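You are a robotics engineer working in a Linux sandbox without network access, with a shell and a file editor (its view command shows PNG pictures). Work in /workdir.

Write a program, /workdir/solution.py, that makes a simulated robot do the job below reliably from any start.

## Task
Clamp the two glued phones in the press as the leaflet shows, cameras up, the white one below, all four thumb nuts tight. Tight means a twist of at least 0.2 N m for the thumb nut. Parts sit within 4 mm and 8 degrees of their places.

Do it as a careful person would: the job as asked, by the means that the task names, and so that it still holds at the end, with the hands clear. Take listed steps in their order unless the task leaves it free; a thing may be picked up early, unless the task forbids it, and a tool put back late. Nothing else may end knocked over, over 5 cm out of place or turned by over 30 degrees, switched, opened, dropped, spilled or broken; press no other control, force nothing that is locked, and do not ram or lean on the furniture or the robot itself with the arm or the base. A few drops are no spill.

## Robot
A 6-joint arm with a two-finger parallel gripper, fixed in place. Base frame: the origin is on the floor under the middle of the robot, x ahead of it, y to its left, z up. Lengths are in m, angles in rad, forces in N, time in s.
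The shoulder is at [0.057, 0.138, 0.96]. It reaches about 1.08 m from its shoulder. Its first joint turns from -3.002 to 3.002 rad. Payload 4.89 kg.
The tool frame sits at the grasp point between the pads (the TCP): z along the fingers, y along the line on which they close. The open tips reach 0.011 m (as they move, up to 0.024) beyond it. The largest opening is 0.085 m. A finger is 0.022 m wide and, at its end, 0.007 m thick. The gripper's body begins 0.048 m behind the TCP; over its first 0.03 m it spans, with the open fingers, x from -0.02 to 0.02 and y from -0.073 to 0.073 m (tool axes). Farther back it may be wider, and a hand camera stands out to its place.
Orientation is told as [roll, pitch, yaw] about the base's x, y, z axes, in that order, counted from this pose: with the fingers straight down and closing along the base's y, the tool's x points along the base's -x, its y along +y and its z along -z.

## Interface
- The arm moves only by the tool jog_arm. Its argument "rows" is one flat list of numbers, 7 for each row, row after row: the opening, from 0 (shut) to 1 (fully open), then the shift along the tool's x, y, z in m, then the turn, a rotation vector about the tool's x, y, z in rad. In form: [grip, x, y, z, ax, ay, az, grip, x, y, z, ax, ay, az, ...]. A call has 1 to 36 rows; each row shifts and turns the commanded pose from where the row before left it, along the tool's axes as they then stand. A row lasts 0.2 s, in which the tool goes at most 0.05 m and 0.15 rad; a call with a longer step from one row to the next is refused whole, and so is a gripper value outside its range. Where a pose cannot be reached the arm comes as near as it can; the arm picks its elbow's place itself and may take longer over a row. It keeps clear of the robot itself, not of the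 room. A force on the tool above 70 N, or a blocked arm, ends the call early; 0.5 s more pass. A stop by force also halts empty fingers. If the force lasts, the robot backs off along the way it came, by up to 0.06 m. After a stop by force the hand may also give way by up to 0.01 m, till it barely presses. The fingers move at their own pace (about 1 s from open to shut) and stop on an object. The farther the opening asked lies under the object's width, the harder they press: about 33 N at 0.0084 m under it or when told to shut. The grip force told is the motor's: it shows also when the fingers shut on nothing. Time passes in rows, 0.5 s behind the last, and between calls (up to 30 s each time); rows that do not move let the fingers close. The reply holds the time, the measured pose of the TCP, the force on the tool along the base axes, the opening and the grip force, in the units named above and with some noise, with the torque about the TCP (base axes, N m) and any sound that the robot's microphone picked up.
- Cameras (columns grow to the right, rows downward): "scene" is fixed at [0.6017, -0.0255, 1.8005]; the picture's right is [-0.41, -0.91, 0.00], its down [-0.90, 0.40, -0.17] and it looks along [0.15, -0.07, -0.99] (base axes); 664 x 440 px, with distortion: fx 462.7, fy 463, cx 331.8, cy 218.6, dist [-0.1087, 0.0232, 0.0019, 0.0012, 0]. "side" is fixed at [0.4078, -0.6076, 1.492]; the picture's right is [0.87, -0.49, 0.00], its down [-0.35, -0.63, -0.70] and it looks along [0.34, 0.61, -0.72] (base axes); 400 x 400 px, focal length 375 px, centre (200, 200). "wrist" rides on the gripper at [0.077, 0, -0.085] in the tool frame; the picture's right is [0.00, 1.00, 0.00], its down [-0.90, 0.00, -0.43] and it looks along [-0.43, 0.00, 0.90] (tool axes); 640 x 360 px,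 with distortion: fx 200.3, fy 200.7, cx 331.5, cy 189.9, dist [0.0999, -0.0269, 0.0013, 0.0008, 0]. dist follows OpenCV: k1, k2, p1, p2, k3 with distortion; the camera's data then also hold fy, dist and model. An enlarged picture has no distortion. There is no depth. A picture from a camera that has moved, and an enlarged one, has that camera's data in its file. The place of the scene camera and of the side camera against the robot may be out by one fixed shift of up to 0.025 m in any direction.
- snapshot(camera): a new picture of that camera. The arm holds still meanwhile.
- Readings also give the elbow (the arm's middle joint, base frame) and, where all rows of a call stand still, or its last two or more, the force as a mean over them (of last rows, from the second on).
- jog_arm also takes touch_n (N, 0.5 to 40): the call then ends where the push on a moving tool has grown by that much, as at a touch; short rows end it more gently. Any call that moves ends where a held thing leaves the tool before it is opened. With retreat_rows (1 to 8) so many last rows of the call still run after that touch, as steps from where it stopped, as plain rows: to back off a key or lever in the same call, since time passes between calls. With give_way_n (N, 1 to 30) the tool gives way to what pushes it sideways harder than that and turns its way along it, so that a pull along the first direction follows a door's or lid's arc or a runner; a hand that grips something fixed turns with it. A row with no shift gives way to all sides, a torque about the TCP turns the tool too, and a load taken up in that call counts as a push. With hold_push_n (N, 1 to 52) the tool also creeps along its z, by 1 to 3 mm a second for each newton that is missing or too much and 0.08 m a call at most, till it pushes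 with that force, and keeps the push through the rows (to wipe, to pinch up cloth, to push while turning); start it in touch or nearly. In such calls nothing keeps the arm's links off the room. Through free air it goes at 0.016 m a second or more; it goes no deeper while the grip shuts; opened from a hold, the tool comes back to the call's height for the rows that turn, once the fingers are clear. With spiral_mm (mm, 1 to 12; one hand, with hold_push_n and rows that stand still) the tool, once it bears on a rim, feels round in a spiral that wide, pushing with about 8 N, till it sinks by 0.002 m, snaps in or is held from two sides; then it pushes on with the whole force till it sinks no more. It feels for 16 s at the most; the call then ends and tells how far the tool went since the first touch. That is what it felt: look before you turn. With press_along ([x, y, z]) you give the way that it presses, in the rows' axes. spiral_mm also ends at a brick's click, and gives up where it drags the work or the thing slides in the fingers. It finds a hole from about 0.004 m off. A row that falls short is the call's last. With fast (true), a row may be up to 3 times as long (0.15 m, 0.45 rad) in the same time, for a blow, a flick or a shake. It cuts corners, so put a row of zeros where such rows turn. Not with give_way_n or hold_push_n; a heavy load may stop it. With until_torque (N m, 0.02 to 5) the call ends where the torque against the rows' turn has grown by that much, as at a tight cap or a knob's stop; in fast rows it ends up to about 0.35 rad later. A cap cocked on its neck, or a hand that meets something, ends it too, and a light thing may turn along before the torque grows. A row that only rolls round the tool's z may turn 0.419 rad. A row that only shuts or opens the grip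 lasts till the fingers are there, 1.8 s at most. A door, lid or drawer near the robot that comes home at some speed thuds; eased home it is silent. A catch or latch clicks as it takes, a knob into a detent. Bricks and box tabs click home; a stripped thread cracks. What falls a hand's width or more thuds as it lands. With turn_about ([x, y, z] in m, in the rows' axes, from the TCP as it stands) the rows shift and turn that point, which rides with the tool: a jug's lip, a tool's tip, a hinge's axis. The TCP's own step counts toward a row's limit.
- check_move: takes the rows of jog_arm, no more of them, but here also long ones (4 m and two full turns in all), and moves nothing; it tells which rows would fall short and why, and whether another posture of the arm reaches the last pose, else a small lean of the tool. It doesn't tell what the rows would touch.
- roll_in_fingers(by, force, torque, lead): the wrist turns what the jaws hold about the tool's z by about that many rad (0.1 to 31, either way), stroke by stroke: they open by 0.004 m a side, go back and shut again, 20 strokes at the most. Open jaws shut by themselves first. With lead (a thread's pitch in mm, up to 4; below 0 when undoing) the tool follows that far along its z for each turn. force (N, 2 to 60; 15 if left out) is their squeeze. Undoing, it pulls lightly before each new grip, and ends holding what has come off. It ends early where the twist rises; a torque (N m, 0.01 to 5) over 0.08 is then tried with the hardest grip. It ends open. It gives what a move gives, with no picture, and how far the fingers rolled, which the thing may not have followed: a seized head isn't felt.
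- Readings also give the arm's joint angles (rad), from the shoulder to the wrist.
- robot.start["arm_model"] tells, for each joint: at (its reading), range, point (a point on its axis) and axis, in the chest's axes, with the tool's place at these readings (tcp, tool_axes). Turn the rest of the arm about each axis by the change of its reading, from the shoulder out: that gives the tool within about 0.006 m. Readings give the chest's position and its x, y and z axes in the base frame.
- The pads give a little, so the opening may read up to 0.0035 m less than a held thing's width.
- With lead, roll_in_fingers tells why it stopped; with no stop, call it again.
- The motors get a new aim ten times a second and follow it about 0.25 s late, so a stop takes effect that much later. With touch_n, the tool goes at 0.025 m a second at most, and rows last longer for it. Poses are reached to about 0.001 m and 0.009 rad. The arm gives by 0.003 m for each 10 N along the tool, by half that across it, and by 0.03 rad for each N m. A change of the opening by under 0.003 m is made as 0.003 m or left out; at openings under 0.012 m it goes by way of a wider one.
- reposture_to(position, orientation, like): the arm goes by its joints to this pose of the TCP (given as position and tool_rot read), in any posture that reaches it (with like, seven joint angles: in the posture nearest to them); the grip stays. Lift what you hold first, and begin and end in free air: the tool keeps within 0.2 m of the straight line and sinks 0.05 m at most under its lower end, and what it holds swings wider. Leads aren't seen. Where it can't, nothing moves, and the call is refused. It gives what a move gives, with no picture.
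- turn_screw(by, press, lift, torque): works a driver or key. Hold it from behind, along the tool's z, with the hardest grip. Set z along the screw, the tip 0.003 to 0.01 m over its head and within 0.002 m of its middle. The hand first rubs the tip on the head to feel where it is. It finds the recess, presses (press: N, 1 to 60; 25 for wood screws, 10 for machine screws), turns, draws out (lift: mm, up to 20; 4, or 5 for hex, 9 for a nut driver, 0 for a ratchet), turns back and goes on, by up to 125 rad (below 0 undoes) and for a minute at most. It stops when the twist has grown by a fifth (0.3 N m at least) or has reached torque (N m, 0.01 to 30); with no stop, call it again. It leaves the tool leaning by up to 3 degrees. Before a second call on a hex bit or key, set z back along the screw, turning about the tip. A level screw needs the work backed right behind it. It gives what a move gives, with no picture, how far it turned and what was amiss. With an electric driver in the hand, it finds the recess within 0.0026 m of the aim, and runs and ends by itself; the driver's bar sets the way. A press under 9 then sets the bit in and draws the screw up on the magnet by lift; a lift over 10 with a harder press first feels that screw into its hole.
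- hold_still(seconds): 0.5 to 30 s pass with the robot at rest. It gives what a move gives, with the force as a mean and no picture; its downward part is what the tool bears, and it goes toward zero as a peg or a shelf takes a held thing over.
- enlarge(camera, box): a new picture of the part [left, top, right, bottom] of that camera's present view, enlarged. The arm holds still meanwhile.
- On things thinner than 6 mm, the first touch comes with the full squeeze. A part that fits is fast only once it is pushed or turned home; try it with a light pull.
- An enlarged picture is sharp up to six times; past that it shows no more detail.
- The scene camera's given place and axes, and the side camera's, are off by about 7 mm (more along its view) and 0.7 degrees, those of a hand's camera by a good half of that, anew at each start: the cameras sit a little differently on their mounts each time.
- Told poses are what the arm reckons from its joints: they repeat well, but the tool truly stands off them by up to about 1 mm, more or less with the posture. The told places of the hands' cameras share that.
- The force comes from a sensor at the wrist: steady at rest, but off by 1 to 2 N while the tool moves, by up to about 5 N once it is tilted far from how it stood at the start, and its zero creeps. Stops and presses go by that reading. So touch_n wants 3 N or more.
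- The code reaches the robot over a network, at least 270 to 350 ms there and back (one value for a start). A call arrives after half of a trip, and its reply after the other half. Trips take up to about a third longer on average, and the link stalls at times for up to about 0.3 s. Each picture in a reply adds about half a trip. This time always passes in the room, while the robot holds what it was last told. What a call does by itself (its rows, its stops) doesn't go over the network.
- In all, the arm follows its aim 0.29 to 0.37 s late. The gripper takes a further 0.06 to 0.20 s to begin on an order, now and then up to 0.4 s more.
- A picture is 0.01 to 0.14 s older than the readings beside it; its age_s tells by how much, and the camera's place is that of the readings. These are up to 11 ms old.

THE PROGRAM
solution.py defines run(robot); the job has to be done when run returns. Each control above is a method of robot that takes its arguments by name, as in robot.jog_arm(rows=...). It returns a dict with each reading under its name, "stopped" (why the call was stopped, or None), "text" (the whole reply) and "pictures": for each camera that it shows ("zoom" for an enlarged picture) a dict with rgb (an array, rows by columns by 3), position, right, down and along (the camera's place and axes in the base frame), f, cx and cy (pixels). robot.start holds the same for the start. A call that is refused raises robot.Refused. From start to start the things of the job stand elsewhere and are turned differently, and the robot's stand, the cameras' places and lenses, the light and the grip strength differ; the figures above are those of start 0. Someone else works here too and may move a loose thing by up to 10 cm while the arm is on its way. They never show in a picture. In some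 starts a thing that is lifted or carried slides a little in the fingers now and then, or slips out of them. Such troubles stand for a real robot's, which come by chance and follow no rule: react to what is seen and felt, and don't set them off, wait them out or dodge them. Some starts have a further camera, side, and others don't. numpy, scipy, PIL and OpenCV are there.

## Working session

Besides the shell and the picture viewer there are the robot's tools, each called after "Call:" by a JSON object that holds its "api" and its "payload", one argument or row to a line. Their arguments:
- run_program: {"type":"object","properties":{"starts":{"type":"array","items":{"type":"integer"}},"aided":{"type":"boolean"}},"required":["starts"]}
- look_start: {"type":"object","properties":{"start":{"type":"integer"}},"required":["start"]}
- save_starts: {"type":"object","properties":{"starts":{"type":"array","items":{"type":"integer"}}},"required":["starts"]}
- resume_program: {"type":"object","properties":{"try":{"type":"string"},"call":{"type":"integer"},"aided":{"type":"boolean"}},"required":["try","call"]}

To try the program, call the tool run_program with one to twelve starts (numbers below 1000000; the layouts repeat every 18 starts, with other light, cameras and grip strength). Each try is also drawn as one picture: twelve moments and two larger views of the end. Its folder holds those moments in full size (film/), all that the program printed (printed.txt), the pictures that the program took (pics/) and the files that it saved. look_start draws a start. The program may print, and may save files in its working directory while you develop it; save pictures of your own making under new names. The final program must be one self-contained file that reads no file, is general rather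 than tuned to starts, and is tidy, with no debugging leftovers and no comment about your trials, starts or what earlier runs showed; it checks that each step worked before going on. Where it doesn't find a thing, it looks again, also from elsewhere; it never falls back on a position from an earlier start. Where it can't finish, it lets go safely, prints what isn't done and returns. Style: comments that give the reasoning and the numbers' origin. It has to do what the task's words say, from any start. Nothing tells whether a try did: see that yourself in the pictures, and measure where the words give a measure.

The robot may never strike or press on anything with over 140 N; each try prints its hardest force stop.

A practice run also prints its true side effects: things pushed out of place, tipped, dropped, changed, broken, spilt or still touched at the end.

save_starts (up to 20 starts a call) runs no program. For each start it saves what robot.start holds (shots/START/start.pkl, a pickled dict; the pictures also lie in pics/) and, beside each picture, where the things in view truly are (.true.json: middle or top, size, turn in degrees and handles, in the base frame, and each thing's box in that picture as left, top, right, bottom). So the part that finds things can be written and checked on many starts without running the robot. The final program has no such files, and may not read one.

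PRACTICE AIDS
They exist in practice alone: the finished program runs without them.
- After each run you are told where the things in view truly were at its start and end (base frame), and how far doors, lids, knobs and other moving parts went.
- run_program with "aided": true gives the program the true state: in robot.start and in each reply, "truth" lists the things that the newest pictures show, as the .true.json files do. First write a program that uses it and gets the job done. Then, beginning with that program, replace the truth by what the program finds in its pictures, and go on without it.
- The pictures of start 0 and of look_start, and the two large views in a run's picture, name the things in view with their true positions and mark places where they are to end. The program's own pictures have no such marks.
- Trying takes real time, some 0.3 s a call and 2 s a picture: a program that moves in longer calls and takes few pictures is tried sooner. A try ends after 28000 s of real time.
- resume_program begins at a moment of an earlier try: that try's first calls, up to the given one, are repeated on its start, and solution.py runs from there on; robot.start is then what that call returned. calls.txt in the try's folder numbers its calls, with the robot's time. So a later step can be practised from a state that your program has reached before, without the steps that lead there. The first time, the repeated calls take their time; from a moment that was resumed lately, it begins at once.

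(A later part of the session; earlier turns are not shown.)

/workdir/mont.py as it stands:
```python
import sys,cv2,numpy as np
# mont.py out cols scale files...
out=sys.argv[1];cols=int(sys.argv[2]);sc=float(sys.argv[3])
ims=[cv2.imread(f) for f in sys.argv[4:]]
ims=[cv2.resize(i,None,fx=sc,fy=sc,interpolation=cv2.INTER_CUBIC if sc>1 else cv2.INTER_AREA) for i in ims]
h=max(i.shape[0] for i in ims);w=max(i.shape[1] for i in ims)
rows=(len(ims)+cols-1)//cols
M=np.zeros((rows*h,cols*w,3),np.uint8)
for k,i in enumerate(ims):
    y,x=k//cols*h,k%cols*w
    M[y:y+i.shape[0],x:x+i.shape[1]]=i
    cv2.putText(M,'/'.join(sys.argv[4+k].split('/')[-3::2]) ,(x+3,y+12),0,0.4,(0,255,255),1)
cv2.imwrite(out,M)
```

```bash
cd /workdir; head -32 runs/004*/printed.txt;  python3 mont.py v/a.png 3 0.8 runs/004*/pics/*zoom.png
```

```text
go [0.8303, -0.011, 0.8993] [0.004, 0.004, 0.002] [0.1, 0.3, 0.0] 2.6
zero [0.8299, -0.0108, 0.8997] [0.002, 0.0, 0.002] [-0.6, 0.7, 0.0] 3.8
zero [0.8299, -0.0108, 0.8997] [0.002, 0.0, 0.002] [0.2, 1.0, -0.1] 4.9
zero [0.8299, -0.0108, 0.8997] [0.002, 0.0, 0.002] [-0.2, 0.6, -0.1] 6.1
hold [0.8299, -0.0108, 0.8997] [0.002, 0.0, 0.002] [-0.5, 1.1, -0.2] 7.4
hold [0.8299, -0.0108, 0.8997] [0.002, 0.0, 0.002] [-0.2, 0.6, -0.3] 8.7
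y+.2 [0.8299, -0.0108, 0.8997] [0.002, 0.0, 0.002] [-0.1, 0.4, -0.3] 9.9
y+.2 [0.8301, -0.0097, 0.8996] [0.002, 0.0, 0.002] [-0.6, 0.7, -0.3] 11.0
y+.2 [0.8301, -0.0097, 0.8997] [0.002, 0.0, 0.002] [0.1, 0.8, 0.0] 12.2
y+.2 [0.8301, -0.0097, 0.8997] [0.002, 0.0, 0.002] [-0.2, 0.8, 0.2] 13.3
y+.2 [0.8301, -0.0097, 0.8997] [0.002, 0.0, 0.002] [-0.3, 0.5, -0.3] 14.4
y+.2 [0.8301, -0.0097, 0.8997] [0.002, 0.0, 0.002] [0.3, 0.8, -0.2] 15.6
y+1 [0.8297, -0.0085, 0.8996] [0.002, 0.0, 0.002] [-0.2, 0.7, -0.3] 16.7
y+1 [0.8302, -0.0075, 0.8998] [0.002, 0.0, 0.002] [0.2, 0.9, -0.1] 17.9
y+1 [0.8295, -0.0061, 0.8998] [0.002, 0.0, 0.002] [0.0, 0.7, 0.2] 19.0
y+1 [0.83, -0.0052, 0.8996] [0.002, 0.0, 0.002] [0.1, 0.8, -0.2] 20.2
y+1 [0.8303, -0.0042, 0.8996] [0.002, 0.0, 0.002] [-0.2, 0.8, 0.3] 21.3
y+1 [0.8299, -0.0032, 0.8998] [0.002, 0.0, 0.002] [-0.2, 0.0, 0.1] 22.4
z10 [0.83, -0.0031, 0.89] [0.002, 0.0, 0.002] [0.3, 0.6, 0.2] 23.6
z10 [0.8299, -0.0029, 0.9002] [0.002, 0.0, 0.002] [0.5, 0.6, 0.2] 24.7
z10 [0.8301, -0.003, 0.8895] [0.002, 0.0, 0.002] [0.1, 0.2, 0.0] 25.9
z10 [0.8299, -0.003, 0.9002] [0.002, 0.0, 0.002] [-0.2, 0.6, -0.2] 27.0
z10 [0.83, -0.0028, 0.8895] [0.002, 0.0, 0.002] [0.0, 0.8, 0.1] 28.2
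z10 [0.8299, -0.0031, 0.9] [0.002, 0.0, 0.002] [0.0, 0.7, -0.2] 29.3
z10+still [0.8298, -0.0029, 0.8898] [0.002, 0.0, 0.002] [-0.6, 0.8, -0.3] 31.1
z10+still [0.8301, -0.0027, 0.8998] [0.002, 0.0, 0.002] [-0.2, 0.7, 0.0] 32.8
z10+still [0.8298, -0.0029, 0.8895] [0.002, 0.0, 0.002] [0.2, 0.6, 0.6] 34.5
z10+still [0.8298, -0.0029, 0.8997] [0.002, 0.0, 0.002] [0.0, 0.5, -0.3] 36.3
touch [0.8304, -0.0029, 0.8898] [0.002, 0.0, 0.002] [-0.1, 0.4, 0.2] 38.2
touch [0.8302, -0.0029, 0.9003] [0.002, 0.0, 0.002] [0.1, 0.3, -0.4] 40.2
touch [0.8303, -0.0029, 0.89] [0.002, 0.0, 0.002] [-0.4, 0.6, 0.2] 42.1
touch [0.8303, -0.003, 0.9002] [0.002, 0.0, 0.002] [0.1, 0.5, -0.2] 44.1
```

View /workdir/v/a.png

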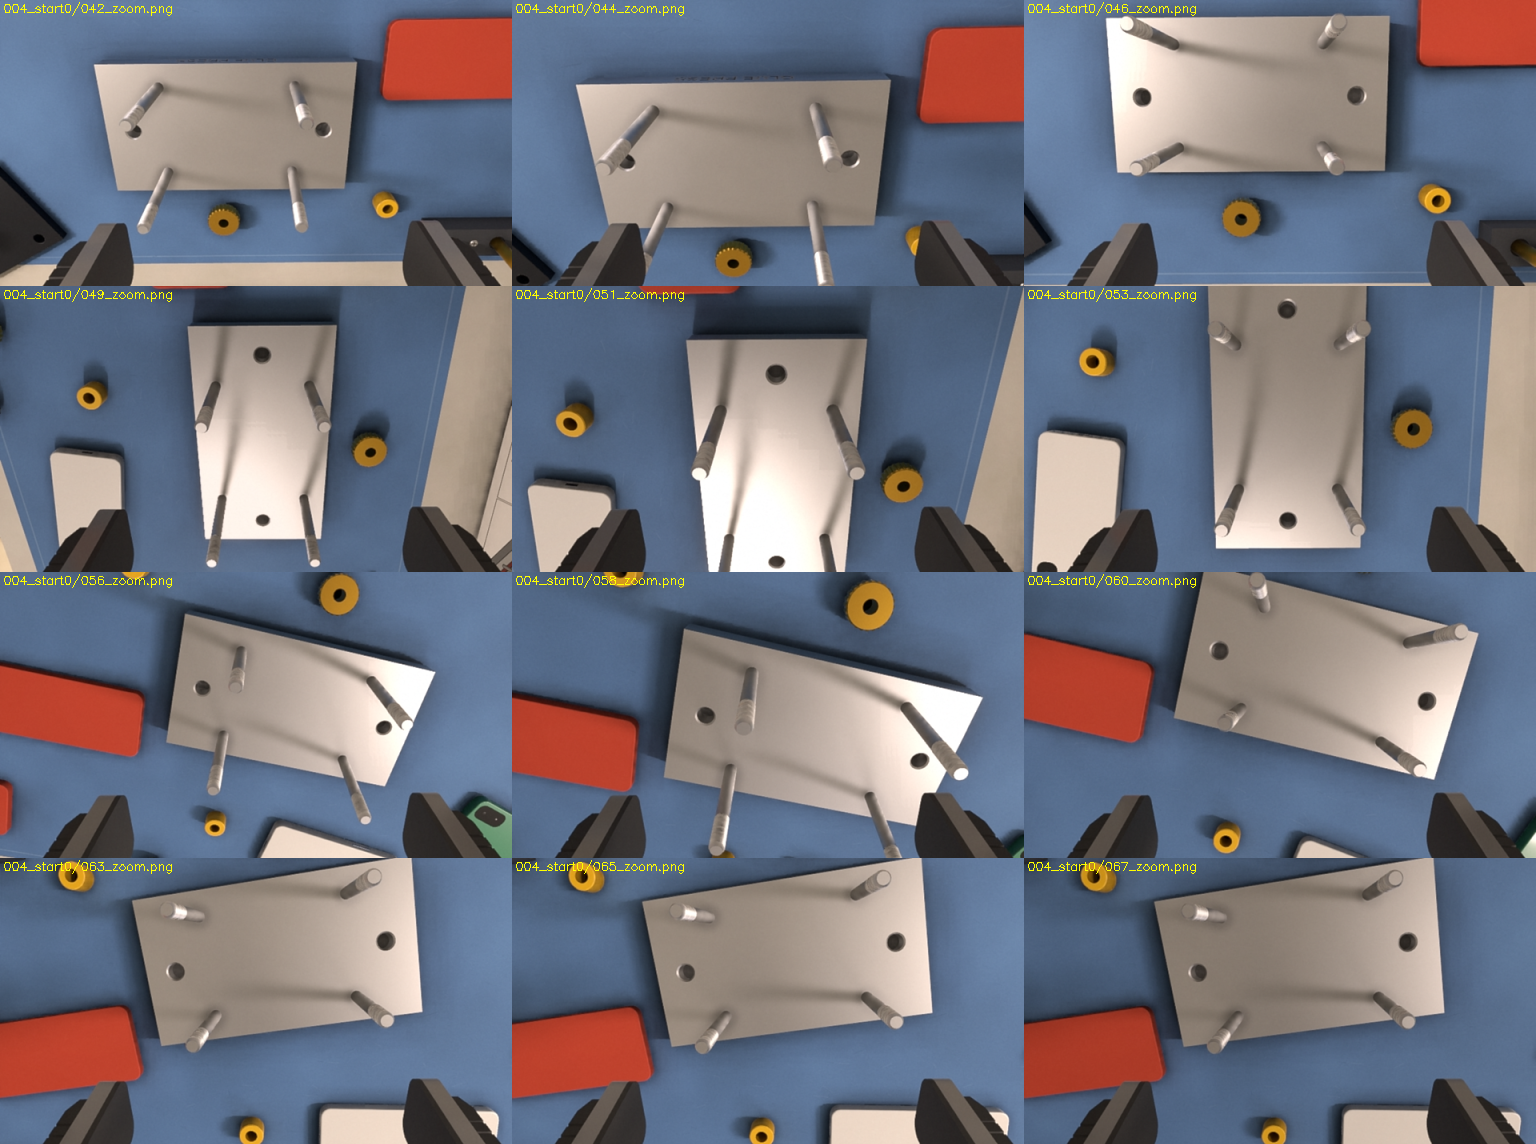

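```bash
cd /workdir
cat > fit0.py <<'E'
import cv2,json,glob,numpy as np
from scipy.spatial.transform import Rotation as Rot
from scipy.optimize import least_squares
from scipy.ndimage import map_coordinates
def load(f):
    d=json.load(open(f[:-4]+'.json')); d['rgb']=cv2.imread(f)[:,:,::-1].copy(); return d
def cam(d,he):
    R=np.array([d['right'],d['down'],d['along']]).T; u,_,vt=np.linalg.svd(R);R=u@vt
    return np.array(d['position'])+R@he[:3], R@Rot.from_rotvec(he[3:6]).as_matrix()
def proj(d,he,P):
    p,R=cam(d,he); q=(P-p)@R
    return q[:,:2]/q[:,2:]*d['f']+[d['cx']-.5,d['cy']-.5]
def model(g):
    x,y,z,yaw,L,W,hx,hr=g
    P=[];N=[]
    for s in(-1,1):
        for t in np.linspace(-.95,.95,40): P.append([t*L/2,s*W/2,0]);N.append([0,s,0])
        for t in np.linspace(-.9,.9,25): P.append([s*L/2,t*W/2,0]);N.append([s,0,0])
        for t in np.linspace(0,2*np.pi,24,endpoint=False): P.append([s*hx+hr*np.cos(t),hr*np.sin(t),0]);N.append([-np.cos(t),-np.sin(t),0])
    R=Rot.from_euler('z',yaw).as_matrix()
    return np.array(P)@R.T+[x,y,z],np.array(N)@R.T
def edges(d,he,P,N,rng):
    u=proj(d,he,P);T=np.cross(N,[0,0,1]);t=proj(d,he,P+1e-4*T)-u;n=np.c_[t[:,1],-t[:,0]];n/=np.linalg.norm(n,axis=1)[:,None]
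    n*=np.sign(((proj(d,he,P+1e-4*N)-u)*n).sum(1))[:,None]
    s=np.arange(-rng,rng+.01,.25);q=u[:,None]+s[None,:,None]*n[:,None]
    im=cv2.GaussianBlur(d['rgb'][:,:,0].astype(np.float32),(0,0),.7)
    pr=map_coordinates(im,[q[...,1],q[...,0]],order=3,cval=np.nan,prefilter=False)
    g=-np.gradient(pr,axis=1)*4;ok=np.isfinite(g).all(1);g=np.nan_to_num(g);k=g.argmax(1);ok&=(g.max(1)>8)&(k>0)&(k<len(s)-1)
    k=np.clip(k,1,len(s)-2);i=np.arange(len(k));a,b,c=g[i,k-1],g[i,k],g[i,k+1]
    o=s[k]+.25*.5*(a-c)/np.minimum(a-2*b+c,-1e-9)
    return u+o[:,None]*n,n,ok
if __name__=='__main__':
    D=[load(f) for f in sorted(glob.glob('runs/004_start0/pics/*zoom.png'))[:10]+sorted(glob.glob('runs/003_start0/pics/*zoom.png'))[:7]]
    x=np.r_[.835,-.015,.746,-np.pi/2,.176,.09,.07,.006,np.zeros(6)]
    for rng in(25,20,12,6,3,2,2):
        P,N=model(x[:8]);E=[edges(d,x[8:],P,N,rng) for d in D]
        def res(x):
            P,N=model(x[:8]);return np.concatenate([(((proj(d,x[8:],P)-e)*n).sum(1))[ok] for d,(e,n,ok) in zip(D,E)])
        r=least_squares(res,x,loss='cauchy',f_scale=rng/6,x_scale=1e-3);x=r.x
        print(rng,np.round(x*1000,2),np.median(abs(r.fun)),len(r.fun))
    P,N=model(x[:8])
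    for d,(e,n,ok) in zip(D,E): print(round(np.median(abs((((proj(d,x[8:],P)-e)*n).sum(1))[ok])),2),end=' ')
    np.save('x0.npy',x)
E
python3 fit0.py
```

```text
25 [ 8.40750e+02 -2.95300e+01  7.48480e+02 -1.56281e+03  1.82300e+02
  1.01490e+02  8.38500e+01 -6.69000e+00 -2.87000e+00 -9.00000e-02
 -5.28000e+00  2.58000e+00  7.10000e-01  1.93000e+00] 0.27424385351466896 1475
20 [ 8.40760e+02 -2.97000e+01  7.48420e+02 -1.56733e+03  1.81370e+02
  1.00820e+02  8.35400e+01 -8.28000e+00 -2.42000e+00  6.00000e-02
 -3.00000e+00  3.78000e+00 -1.97000e+00  5.44000e+00] 0.19080797002961492 2202
12 [ 8.40750e+02 -2.96700e+01  7.48350e+02 -1.56733e+03  1.81200e+02
  1.00720e+02  8.33200e+01 -8.13000e+00 -2.47000e+00  2.00000e-01
 -2.67000e+00  4.46000e+00 -1.83000e+00  5.74000e+00] 0.18291398500801004 2165
6 [ 8.40740e+02 -2.96500e+01  7.48300e+02 -1.56752e+03  1.81120e+02
  1.00660e+02  8.31900e+01 -7.97000e+00 -2.46000e+00  3.00000e-01
 -2.50000e+00  4.89000e+00 -1.86000e+00  5.92000e+00] 0.17430602310998786 2093
3 [ 8.40750e+02 -2.96400e+01  7.48270e+02 -1.56749e+03  1.81100e+02
  1.00650e+02  8.31200e+01 -7.72000e+00 -2.49000e+00  3.20000e-01
 -2.47000e+00  5.01000e+00 -1.76000e+00  5.86000e+00] 0.15553891521675484 2011
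2 [ 8.40760e+02 -2.96400e+01  7.48290e+02 -1.56727e+03  1.81160e+02
  1.00690e+02  8.31700e+01 -7.67000e+00 -2.53000e+00  3.00000e-01
 -2.59000e+00  4.89000e+00 -1.61000e+00  5.71000e+00] 0.14531133744144692 1959
2 [ 8.40760e+02 -2.96400e+01  7.48290e+02 -1.56729e+03  1.81160e+02
  1.00690e+02  8.31700e+01 -7.65000e+00 -2.52000e+00  3.00000e-01
 -2.59000e+00  4.89000e+00 -1.62000e+00  5.72000e+00] 0.14514348264877322 1955
0.05 0.11 0.21 0.16 0.19 0.06 0.18 0.22 0.16 0.07 0.08 0.2 0.24 0.14 0.13 0.09 0.29 
```

```bash
cd /workdir; cat > t1.py <<'E'
from fit0 import *
x=np.load('x0.npy');he=x[8:]
def ortho(d,z,res=.00025,hx=.1,hy=.06):
    a,b=np.meshgrid(np.arange(-hx,hx,res),-np.arange(-hy,hy,res))
    P=np.stack([a,b,0*a],-1).reshape(-1,3)@Rot.from_euler('z',x[3]).as_matrix().T+[x[0],x[1],z]
    u=proj(d,he,P).reshape(*a.shape,2).astype(np.float32)
    return cv2.remap(d['rgb'][:,:,::-1],u[...,0],u[...,1],cv2.INTER_CUBIC)
fs=sorted(glob.glob('runs/004_start0/pics/*zoom.png'))[:10]+sorted(glob.glob('runs/003_start0/pics/*zoom.png'))[:7]
D=[load(f) for f in fs]
o=[np.median([ortho(d,z).astype(float) for d in D[:10]],0) for z in (x[2],.81,.82,.825)]
cv2.imwrite('v/a.png',np.vstack([np.hstack(o[:2]),np.hstack(o[2:])]))
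E
python3 t1.py
```

```text
[ WARN:0@1.764] global loadsave.cpp:1063 imwrite_ Unsupported depth image for selected encoder is fallbacked to CV_8U.
```

View /workdir/v/a.png

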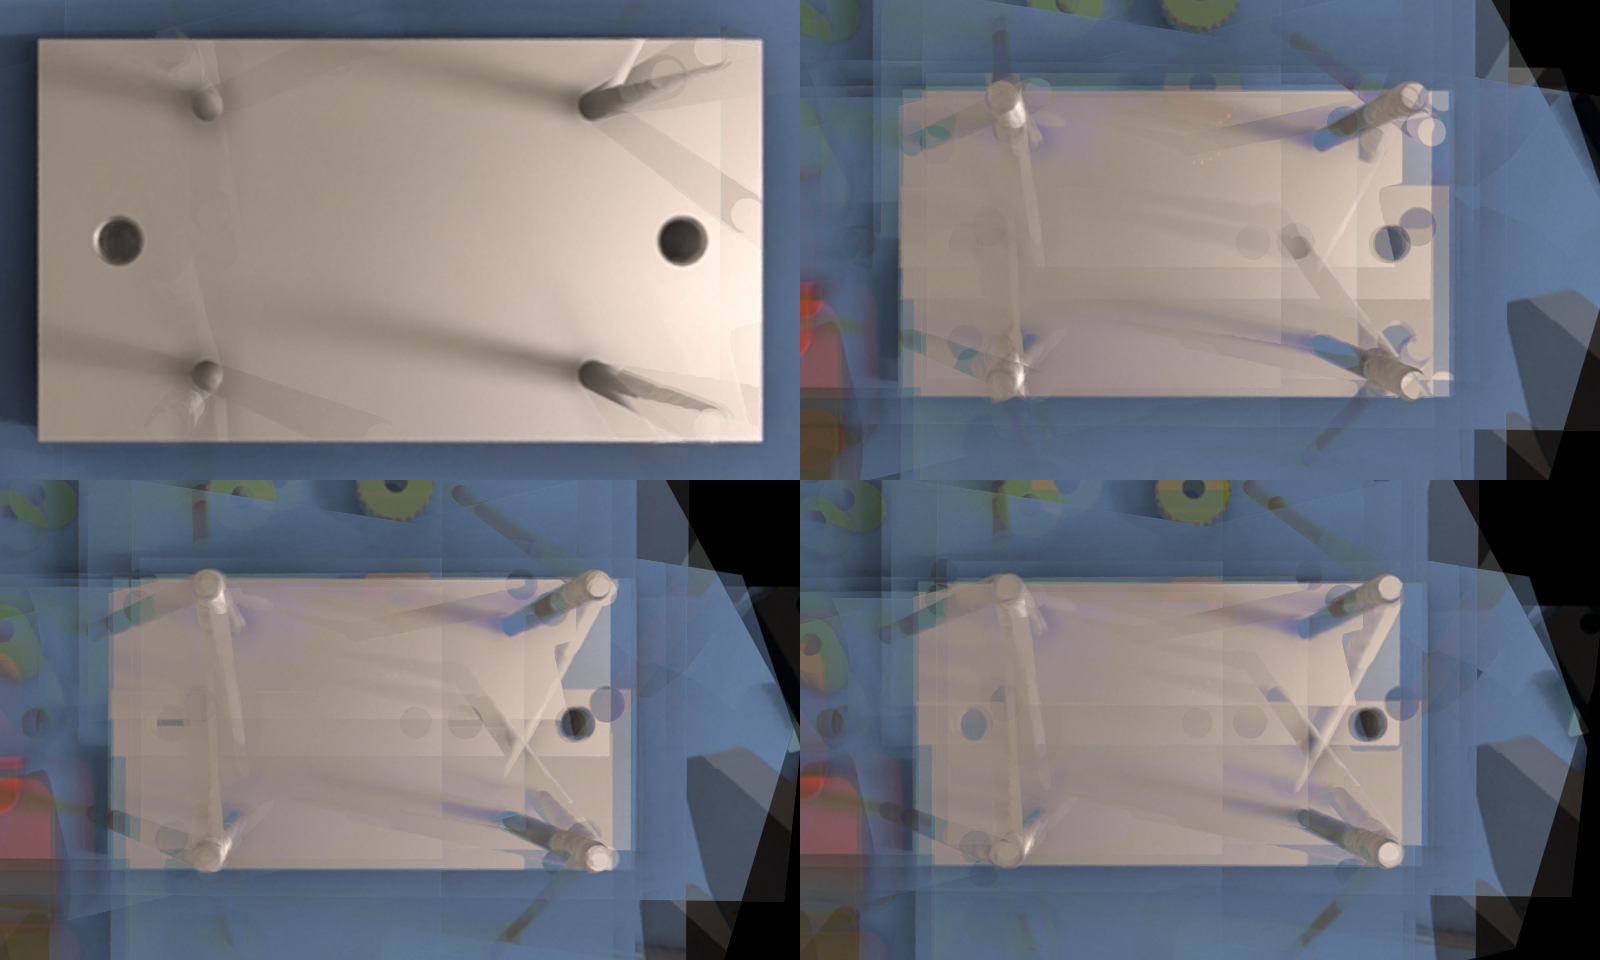

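```bash
cd /workdir
cat > motion.py <<'E'
import numpy as np, cv2, time
from scipy.spatial.transform import Rotation as Rot
DOWN=np.diag([-1.,1,-1])
def rotv(v): return Rot.from_rotvec(v).as_matrix()
def hand(yaw,tilt=0.): return rotv([0,0,yaw])@DOWN@rotv([0,tilt,0])
def tip(w): return 0.011+np.sqrt(.0575**2-(w/2-.0057)**2)-.044
class Arm:
    def __init__(s,robot):
        s.robot=robot; s.now=robot.start; s.w=0.085; s.sync(); s.yaw=s.now['tool_rot'][2]; s.tilt=0
    def sync(s):
        s.p=np.array(s.now['position']); s.R=Rot.from_euler('xyz',s.now['tool_rot']).as_matrix()@DOWN
    def show(s,t=''):
        r=s.now; print(t,r['time_s'],r['position'],r['tool_rot'],'cmd',np.round(s.p,4),'F',r.get('mean force',r['contact_force']),r['moment'],r['gripper_width'],r['gripper_force'],r['stopped'])
    def send(s,poses,**kw):
        rows=[]
        for p,R in poses:
            rows+=[s.w/0.085,*(s.R.T@(p-s.p)),*Rot.from_matrix(s.R.T@R).as_rotvec()]; s.p,s.R=p,R
        for i in range(0,len(rows),252):
            s.now=s.robot.jog_arm(rows=[float(x) for x in rows[i:i+252]],**kw)
            if s.now['stopped']: s.sync(); break
        return s.now
    def go(s,p,yaw=None,tilt=0,step=.04,**kw):
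        p=np.array(p,float); yaw=s.yaw if yaw is None else yaw
        d=np.linalg.norm(p-s.p)
        n=int(max(1,np.ceil(d/step),np.ceil((abs(yaw-s.yaw)+abs(tilt-s.tilt))/.13)))
        f=list(np.arange(1,n+1)/n)
        if d/n>.008: f.insert(-1,1-.004/d)
        poses=[(s.p+(p-s.p)*k,hand(s.yaw+(yaw-s.yaw)*k,s.tilt+(tilt-s.tilt)*k)) for k in f]
        s.yaw,s.tilt=yaw,tilt
        return s.send(poses,**kw)
    def grip(s,w):
        s.w=w; return s.send([(s.p,s.R)])
E
cat motion.py > solution.py; cat >> solution.py <<'E'
def run(robot):
    a=Arm(robot); T=robot.start['truth']
    get=lambda n:[t for t in T if n in t['name']]
    B=np.array([.8407,-.0297]); H=-np.pi/2; TZ=.73
    def at(u,v): return B+[v,-u]
    def pics(z=[270,190,390,300]):
        robot.enlarge(camera='wrist',box=z)
    def pick(t,yaw,w,tipz,pre,off=0):
        c=np.array(t['centre'][:2])
        a.w=pre
        a.go([*a.p[:2],.88]); a.go([*c,.88],yaw); a.go([*c,tipz+tip(w)+.04]); pics([230,120,430,260])
        a.go([*c,tipz+tip(w)],step=.01,touch_n=5); a.show('down')
        a.grip(0); a.show('grip')
        a.go([*c,.87],step=.03); a.show('lift')
    def lower(xy,z0,z1,**kw):
        a.go([*xy,z0]); a.show('hover')
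        a.go([*xy,z1],step=.0015,touch_n=4); a.show('low'); print('   ',a.now['text'].split('\n')[0] if a.now['stopped'] else '')
        a.now=robot.hold_still(seconds=.5); a.show('held')
    a.go([.7,0,.95],0); a.go([*B,.86],H); a.grip(0)
    a.go([*B,.785]); a.show('pre'); a.go([*B,.76],step=.001,touch_n=3); a.show('touch'); print(a.now['text'])
    a.now=robot.hold_still(seconds=.5); a.show('held')
    a.go(a.p+[0,0,.005]); a.show('up5'); a.go(a.p+[0,0,.005]); a.show('up5')
    for t,u in zip(get('pin'),(.07,-.07)):
        pick(t,0,.01,.788-.016,.03)
        a.go([*at(u,0),.87],H); pics([280,170,385,290]); lower(at(u,0),.748+.038+.0244+.008,.79)
        pics([280,170,385,290]); a.grip(.025); a.go(a.p+[0,0,.05])
    pads=get('pad');ph=get('phone');z=.748
    for t,h in ((pads[0],.008),(ph[0],.01),(pads[1],.008),(ph[1],.01),(pads[2],.008)):
        y=np.radians(t['yaw'])
        if 'pad' in t['name']: y=(y+np.pi/2+np.pi/2)%np.pi-np.pi
        if t is pads[2]: y=np.radians(10)
        pick(t,y,.057,TZ+.0015,.072)
        a.go([*B,.87],H); robot.enlarge(camera='wrist',box=[200,90,460,290])
        a.go([*B,.84],step=.005,touch_n=4); a.show('mid')
        lower(B,a.p[2],z+.01); z+=h
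        robot.enlarge(camera='wrist',box=[200,90,460,290]); a.grip(.068); a.go([*a.p[:2],.87])
    t=get('plate')[0]
    pick(t,np.radians(t['yaw']),.022,TZ+.012,.04)
    a.go([*a.p[:2],.88]);a.go([*B,.88],H); robot.enlarge(camera='wrist',box=[180,80,480,300]); lower(B,.868,z+.02)
    robot.enlarge(camera='wrist',box=[180,80,480,300]); a.grip(.04); a.go([*a.p[:2],.88])
    robot.enlarge(camera='wrist',box=[200,90,460,290])
    t=get('sleeve')[3]
    pick(t,H,.018,TZ+.003,.035); a.go([*at(.048,.0335),.87],H); pics([280,190,385,270]); lower(at(.048,.0335),.86,.81)
    pics([280,190,385,270]);a.grip(.03); a.go([*a.p[:2],.88])
    t=get('nut')[0]
    pick(t,H,.027,TZ+.003,.045); a.go([*at(.048,.0335),.87],H); pics([280,190,385,270]); lower(at(.048,.0335),.86,.83)
    pics([280,190,385,270])
E
```

```text
(no output)
```

Call:
{"api": "run_program", "payload": {
  "starts": [0],
  "aided": true
}}

```text
start 0: the program ran to its end; ended at 327 s after 165 calls; force stops 0; side effects: wg nut0 is still touched; picture: runs/005_start0/film.png
truly, at the start (base frame, m): silicone pad middle [0.687, 0.254, 0.734], turned 86.0 degrees; glued phone middle [0.688, -0.105, 0.735], turned 82.0 degrees; silicone pad middle [0.792, 0.148, 0.734], turned -90.0 degrees; glued phone middle [0.746, -0.265, 0.735], turned -107.0 degrees; silicone pad middle [0.893, 0.294, 0.734], turned 10.0 degrees; press plate middle [0.94, -0.259, 0.746], turned -59.0 degrees; stop pin middle [0.945, 0.195, 0.761], turned -90.0 degrees; stop pin middle [0.945, 0.155, 0.761], turned -90.0 degrees; buffer sleeve middle [1.078, 0.204, 0.737], turned 178.0 degrees; buffer sleeve middle [0.623, -0.308, 0.737], turned -13.0 degrees; buffer sleeve middle [0.913, 0.099, 0.737], turned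 -9.0 degrees; buffer sleeve middle [0.712, 0.008, 0.737], turned -59.0 degrees; thumb nut middle [0.643, 0.057, 0.737], turned -98.0 degrees; thumb nut middle [0.625, 0.0, 0.737], turned 107.0 degrees; thumb nut middle [0.925, -0.037, 0.737], turned 130.0 degrees; thumb nut middle [0.661, -0.242, 0.737], turned -171.0 degrees
truly, at the end (base frame, m): silicone pad middle [0.84, -0.029, 0.752], turned 90.0 degrees; glued phone middle [0.841, -0.029, 0.761], turned -90.0 degrees; silicone pad middle [0.841, -0.029, 0.77], turned -89.0 degrees; glued phone middle [0.841, -0.029, 0.779], turned -90.0 degrees; silicone pad middle [0.841, -0.03, 0.788], turned -89.0 degrees; press plate middle [0.84, -0.03, 0.808], turned -90.0 degrees; stop pin middle [0.84, -0.1, 0.763], turned 178.0 degrees; stop pin middle [0.84, 0.041, 0.763], turned 178.0 degrees; buffer sleeve middle [1.078, 0.204, 0.737], turned 178.0 degrees; buffer sleeve middle [0.623, -0.308, 0.737], turned -13.0 degrees; buffer sleeve middle [0.913, 0.099, 0.737], turned -9.0 degrees; buffer sleeve middle [0.873, -0.078, 0.807], turned -60.0 degrees; thumb nut middle [0.874, -0.077, 0.828], turned -101.0 degrees; thumb nut middle [0.625, 0.0, 0.737], turned 107.0 degrees; thumb nut middle [0.925, -0.037, 0.737], turned 130.0 degrees; thumb nut middle [0.661, -0.242, 0.737], turned -171.0 degrees
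33.0 None
low 272.5 [0.8395, -0.0254, 0.8274] [0.009, 0.003, -1.578] cmd [ 0.8395 -0.0254  0.8274] F [0.5, 0.2, -1.2] [-0.1, 0.05, 0.0] 0.0239 32.4 stopped in row 30: the force on the tool changed by as much as was asked; the commanded pose now lies on the row's line, as far along as the tool got
    time_s: 272.5
held 273.9 [0.8395, -0.0253, 0.8275] [0.009, 0.003, -1.578] cmd [ 0.8395 -0.0254  0.8274] F [0.28, 0.47, -1.76] [-0.11, 0.06, 0.01] 0.0239 33.0 None
down 286.1 [0.7121, 0.0083, 0.7572] [-0.004, 0.0, -1.578] cmd [0.712  0.008  0.7574] F [0.5, 0.1, -0.2] [-0.01, 0.05, 0.0] 0.0353 0.1 None
grip 287.7 [0.712, 0.0082, 0.7573] [-0.004, 0.0, -1.578] cmd [0.712  0.008  0.7574] F [0.33, 0.26, 0.18] [-0.08, 0.05, 0.0] 0.0172 32.0 None
lift 289.6 [0.7119, 0.0084, 0.8702] [-0.004, 0.0, -1.578] cmd [0.712 0.008 0.87 ] F [0.1, 0.3, 0.2] [-0.05, 0.0, 0.0] 0.0172 32.6 None
hover 293.6 [0.873, -0.0779, 0.8599] [-0.004, 0.0, -1.578] cmd [ 0.8742 -0.0777  0.86  ] F [0.7, 0.5, 0.3] [-0.06, 0.08, 0.0] 0.0172 32.1 None
low 299.6 [0.8734, -0.0783, 0.8268] [-0.004, 0.0, -1.578] cmd [ 0.8734 -0.0783  0.8268] F [0.5, 0.1, 1.7] [0.01, 0.02, -0.01] 0.0172 32.4 stopped in row 26: the force on the tool changed by as much as was asked; the commanded pose now lies on the row's line, as far along as the tool got
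    time_s: 299.6
held 300.9 [0.8733, -0.0783, 0.8268] [-0.004, 0.0, -1.578] cmd [ 0.8734 -0.0783  0.8268] F [0.32, 0.02, 1.39] [0.03, 0.07, 0.0] 0.0172 32.6 None
down 313.5 [0.6428, 0.0566, 0.7554] [-0.002, 0.0, -1.569] cmd [0.643 0.057 0.757] F [0.9, 0.3, 0.1] [-0.06, 0.13, 0.02] 0.0451 0.0 None
grip 315.2 [0.6428, 0.0566, 0.7556] [-0.002, 0.0, -1.569] cmd [0.643 0.057 0.757] F [0.46, 0.54, 0.35] [-0.1, 0.08, 0.02] 0.0265 32.6 None
lift 317.1 [0.6423, 0.0566, 0.8693] [-0.002, -0.002, -1.569] cmd [0.643 0.057 0.87 ] F [0.3, 0.5, -0.2] [-0.06, 0.04, -0.02] 0.0265 32.4 None
hover 321.6 [0.8738, -0.0774, 0.8601] [-0.002, 0.0, -1.569] cmd [ 0.8742 -0.0777  0.86  ] F [0.6, 0.2, -0.7] [-0.02, 0.08, -0.01] 0.0265 32.4 None
low 324.7 [0.8739, -0.0777, 0.8455] [-0.002, -0.002, -1.569] cmd [ 0.8739 -0.0777  0.8455] F [0.7, -0.3, -1.6] [-0.02, 0.03, -0.02] 0.0265 33.0 stopped in row 12: the force on the tool changed by as much as was asked; the commanded pose now lies on the row's line, as far along as the tool got
    time_s: 324.7
held 326.0 [0.8739, -0.0777, 0.8455] [-0.002, -0.002, -1.569] cmd [ 0.8739 -0.0777  0.8455] F [0.37, 0.15, -2.14] [-0.05, 0.06, 0.0] 0.0265 32.7 None
```

```bash
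cd /workdir; grep -v '^joint\|^chest\|^elbow\|^lift\|^down\|^hover' runs/005*/printed.txt | cut -c1-230 | head -48
```

```text
pre 9.6 [0.8401, -0.0299, 0.7851] [-0.003, 0.0, -1.569] cmd [ 0.8407 -0.0297  0.785 ] F [0.0, 0.7, 0.5] [-0.11, -0.02, 0.0] 0.0 23.8 None
touch 13.6 [0.8403, -0.0299, 0.7717] [-0.003, 0.0, -1.569] cmd [ 0.8403 -0.0299  0.7717] F [-0.3, 1.3, -0.4] [-0.17, -0.02, 0.0] 0.0 23.8 stopped in row 16: the force on the tool changed by as much as was asked; the commanded pose
time_s: 13.6
position: [0.8403, -0.0299, 0.7717]
tool_rot: [-0.003, 0.0, -1.569]
contact_force: [-0.3, 1.3, -0.4]
moment: [-0.17, -0.02, 0.0]
gripper_width: 0.0
gripper_force: 23.8
stopped in row 16: the force on the tool changed by as much as was asked; the commanded pose now lies on the row's line, as far along as the tool got
held 14.9 [0.8404, -0.0299, 0.7717] [-0.002, 0.0, -1.569] cmd [ 0.8403 -0.0299  0.7717] F [-0.25, 0.99, -0.27] [-0.08, 0.02, 0.0] 0.0 23.9 None
up5 16.1 [0.8402, -0.0299, 0.7772] [-0.002, 0.0, -1.569] cmd [ 0.8403 -0.0299  0.7767] F [0.1, 0.6, -0.3] [-0.08, 0.01, 0.01] 0.0 23.4 None
up5 17.2 [0.8401, -0.0296, 0.7824] [-0.002, 0.0, -1.569] cmd [ 0.8403 -0.0299  0.7817] F [-0.5, 0.5, -0.1] [-0.08, -0.08, 0.0] 0.0 24.1 None
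grip 29.1 [0.9457, 0.1948, 0.797] [0.0, -0.003, -0.002] cmd [0.945  0.195  0.7965] F [0.0, 0.24, 0.17] [-0.1, -0.01, 0.0] 0.0101 32.4 None
low 39.4 [0.8406, -0.1001, 0.8088] [0.002, -0.004, -1.569] cmd [ 0.8406 -0.1001  0.8088] F [-0.4, -0.2, 0.2] [-0.06, -0.04, 0.01] 0.0101 32.7 stopped in row 9: the force on the tool changed by as much as was asked; the commanded p
    time_s: 39.4
held 40.7 [0.8407, -0.1, 0.809] [0.002, -0.004, -1.569] cmd [ 0.8406 -0.1001  0.8088] F [-0.02, 0.01, 0.17] [-0.06, 0.02, 0.02] 0.0101 33.3 None
grip 55.9 [0.946, 0.1548, 0.7978] [0.002, 0.0, -0.007] cmd [0.945  0.155  0.7965] F [0.06, 0.85, 0.15] [-0.1, -0.01, 0.01] 0.0101 32.9 None
low 66.1 [0.8415, 0.0407, 0.8109] [0.002, 0.005, -1.578] cmd [0.8415 0.0407 0.8109] F [-0.7, 0.7, 0.5] [-0.12, 0.01, 0.0] 0.0101 33.2 stopped in row 9: the force on the tool changed by as much as was asked; the commanded pose now 
    time_s: 66.1
held 67.4 [0.8417, 0.0407, 0.8111] [0.002, 0.005, -1.578] cmd [0.8415 0.0407 0.8109] F [-0.51, 0.88, 0.28] [-0.12, -0.03, -0.01] 0.0101 32.7 None
grip 82.5 [0.6859, 0.2535, 0.7518] [-0.004, -0.004, -1.634] cmd [0.687  0.254  0.7513] F [-0.06, 0.61, 1.69] [-0.08, 0.01, 0.0] 0.0548 30.8 None
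mid 90.2 [0.8406, -0.0299, 0.8401] [0.002, 0.0, -1.569] cmd [ 0.8407 -0.0297  0.84  ] F [0.1, 1.0, -0.6] [-0.15, 0.01, -0.01] 0.0548 30.7 None
low 103.1 [0.84, -0.0297, 0.7699] [0.002, -0.002, -1.569] cmd [ 0.84   -0.0297  0.7699] F [0.4, 0.5, 0.2] [-0.13, 0.04, 0.02] 0.0548 30.5 stopped in row 14: the force on the tool changed by as much as was asked; the commanded pose
    time_s: 103.1
held 104.5 [0.84, -0.0297, 0.7699] [0.002, -0.002, -1.569] cmd [ 0.84   -0.0297  0.7699] F [0.32, 0.69, 0.42] [-0.16, 0.04, 0.0] 0.0548 30.5 None
grip 122.4 [0.6882, -0.1052, 0.7518] [0.0, -0.002, 1.436] cmd [ 0.688  -0.105   0.7513] F [-0.04, 0.49, 0.18] [0.02, -0.01, -0.01] 0.0571 32.9 None
mid 133.1 [0.8416, -0.0298, 0.8432] [0.0, 0.005, -1.569] cmd [ 0.8416 -0.0298  0.8432] F [-1.2, 0.4, -0.5] [-0.07, -0.03, -0.01] 0.0571 32.8 stopped in row 7: the force on the tool changed by as much as was asked; the commanded po
low 145.4 [0.8406, -0.0298, 0.7778] [-0.002, -0.002, -1.569] cmd [ 0.8406 -0.0298  0.7778] F [0.2, -0.1, 0.2] [0.02, -0.01, 0.02] 0.0571 32.3 stopped in row 11: the force on the tool changed by as much as was asked; the commanded 
    time_s: 145.4
held 146.8 [0.8406, -0.0298, 0.7778] [-0.002, -0.002, -1.571] cmd [ 0.8406 -0.0298  0.7778] F [0.14, 0.18, 0.58] [0.01, -0.03, 0.01] 0.0571 32.6 None
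grip 161.3 [0.7923, 0.1478, 0.7512] [-0.002, -0.002, -1.571] cmd [0.792  0.148  0.7513] F [0.42, 0.32, 0.41] [-0.06, 0.0, 0.01] 0.0548 31.8 None
mid 168.2 [0.8404, -0.0296, 0.8396] [-0.002, -0.002, -1.571] cmd [ 0.8407 -0.0297  0.84  ] F [0.4, 0.7, -0.7] [-0.09, 0.05, 0.01] 0.0548 32.1 None
low 177.7 [0.8406, -0.0293, 0.7872] [-0.002, -0.002, -1.571] cmd [ 0.8406 -0.0293  0.7872] F [0.3, 0.4, 0.6] [-0.08, -0.03, 0.01] 0.0548 31.8 stopped in row 36: the force on the tool changed by as much as was asked; the commanded 
    time_s: 177.7
held 179.0 [0.8406, -0.0292, 0.7872] [-0.002, -0.002, -1.571] cmd [ 0.8406 -0.0293  0.7872] F [0.07, 0.24, 0.53] [-0.06, -0.02, 0.0] 0.0548 31.3 None
grip 193.7 [0.745, -0.265, 0.7515] [0.002, 0.002, -1.873] cmd [ 0.746  -0.265   0.7513] F [0.18, 0.59, 0.53] [-0.33, 0.08, -0.01] 0.0567 32.5 None
mid 201.1 [0.8409, -0.0302, 0.8396] [-0.002, -0.002, -1.578] cmd [ 0.8407 -0.0297  0.84  ] F [-0.2, 0.5, -0.9] [-0.06, -0.04, 0.01] 0.0567 33.0 None
low 209.8 [0.8405, -0.0299, 0.7952] [0.0, 0.0, -1.578] cmd [ 0.8405 -0.0299  0.7952] F [0.0, 0.5, 0.8] [0.02, 0.0, 0.01] 0.0567 32.8 stopped in row 34: the force on the tool changed by as much as was asked; the commanded pose now 
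    time_s: 209.8
held 211.1 [0.8405, -0.0299, 0.7952] [0.0, 0.0, -1.578] cmd [ 0.8405 -0.0299  0.7952] F [0.33, 0.49, 0.87] [0.04, -0.04, 0.01] 0.0567 32.8 None
grip 227.0 [0.8917, 0.2941, 0.7518] [-0.002, -0.002, 0.178] cmd [0.893  0.294  0.7513] F [0.02, 0.35, 1.55] [-0.04, -0.02, 0.0] 0.0548 31.6 None
mid 235.7 [0.8412, -0.0296, 0.8393] [-0.002, -0.003, -1.562] cmd [ 0.8407 -0.0297  0.84  ] F [-0.1, 0.4, -0.2] [-0.04, -0.02, 0.0] 0.0548 30.9 None
low 242.9 [0.8415, -0.0295, 0.8058] [-0.002, -0.002, -1.562] cmd [ 0.8415 -0.0295  0.8058] F [0.0, -0.1, 1.2] [0.07, 0.06, 0.02] 0.0548 31.7 stopped in row 26: the force on the tool changed by as much as was asked; the commanded p
    time_s: 242.9
held 244.3 [0.8415, -0.0295, 0.8058] [-0.002, -0.002, -1.562] cmd [ 0.8415 -0.0295  0.8058] F [0.15, 0.37, 0.99] [-0.02, 0.01, 0.0] 0.0548 31.6 None
grip 258.0 [0.9361, -0.2561, 0.7655] [0.004, 0.0, -1.038] cmd [ 0.94   -0.259   0.7663] F [0.3, 0.31, 0.61] [0.06, 0.07, 0.02] 0.0239 33.6 None
low 272.5 [0.8395, -0.0254, 0.8274] [0.009, 0.003, -1.578] cmd [ 0.8395 -0.0254  0.8274] F [0.5, 0.2, -1.2] [-0.1, 0.05, 0.0] 0.0239 32.4 stopped in row 30: the force on the tool changed by as much as was asked; the commanded pose
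```

```bash
cd /workdir
ls runs/005*/pics | grep zoom.png | tr '\n' ' '; F=(runs/005*/pics/*zoom.png); python3 mont.py v/a.png 3 0.9 ${F[0]} ${F[1]} ${F[2]} ${F[6]} ${F[7]} ${F[8]} ${F[10]} ${F[11]} ${F[19]} ${F[21]} ${F[22]} ${F[23]} ${F[24]} ${F[25]} ${F[26]} ${F[28]} ${F[29]} ${F[30]}
cat motion.py > solution.py; cat >> solution.py <<'E'
def run(robot):
    a=Arm(robot); a.w=0
    def sh(r):
        a.now=r; a.sync(); a.show('roll'); print('   ',[l for l in r['text'].split('\n') if not any(l.startswith(k) for k in('time','posi','tool_rot','contact','moment','gripper','joint a','elbow','chest'))], list(r))
    t=time.time()
    sh(robot.roll_in_fingers(by=6.3,force=15,lead=1.25)); print(time.time()-t)
    robot.enlarge(camera='wrist',box=[280,190,385,270])
    for i in range(3):
        t=time.time()
        r=robot.roll_in_fingers(by=31,force=15,lead=1.25,torque=.3); sh(r); print(time.time()-t)
        robot.enlarge(camera='wrist',box=[280,190,385,270])
    a.w=.05; a.yaw=r['tool_rot'][2]; a.go(a.p+[0,0,.05])
    robot.enlarge(camera='wrist',box=[240,120,425,270])
E
```

```text
016_zoom.png 022_zoom.png 027_zoom.png 035_zoom.png 042_zoom.png 047_zoom.png 054_zoom.png 061_zoom.png 068_zoom.png 076_zoom.png 083_zoom.png 090_zoom.png 097_zoom.png 103_zoom.png 110_zoom.png 117_zoom.png 123_zoom.png 129_zoom.png 136_zoom.png 141_zoom.png 147_zoom.png 154_zoom.png 161_zoom.png 165_zoom.png 168_zoom.png 173_zoom.png 178_zoom.png 183_zoom.png 190_zoom.png 195_zoom.png 199_zoom.png 
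```

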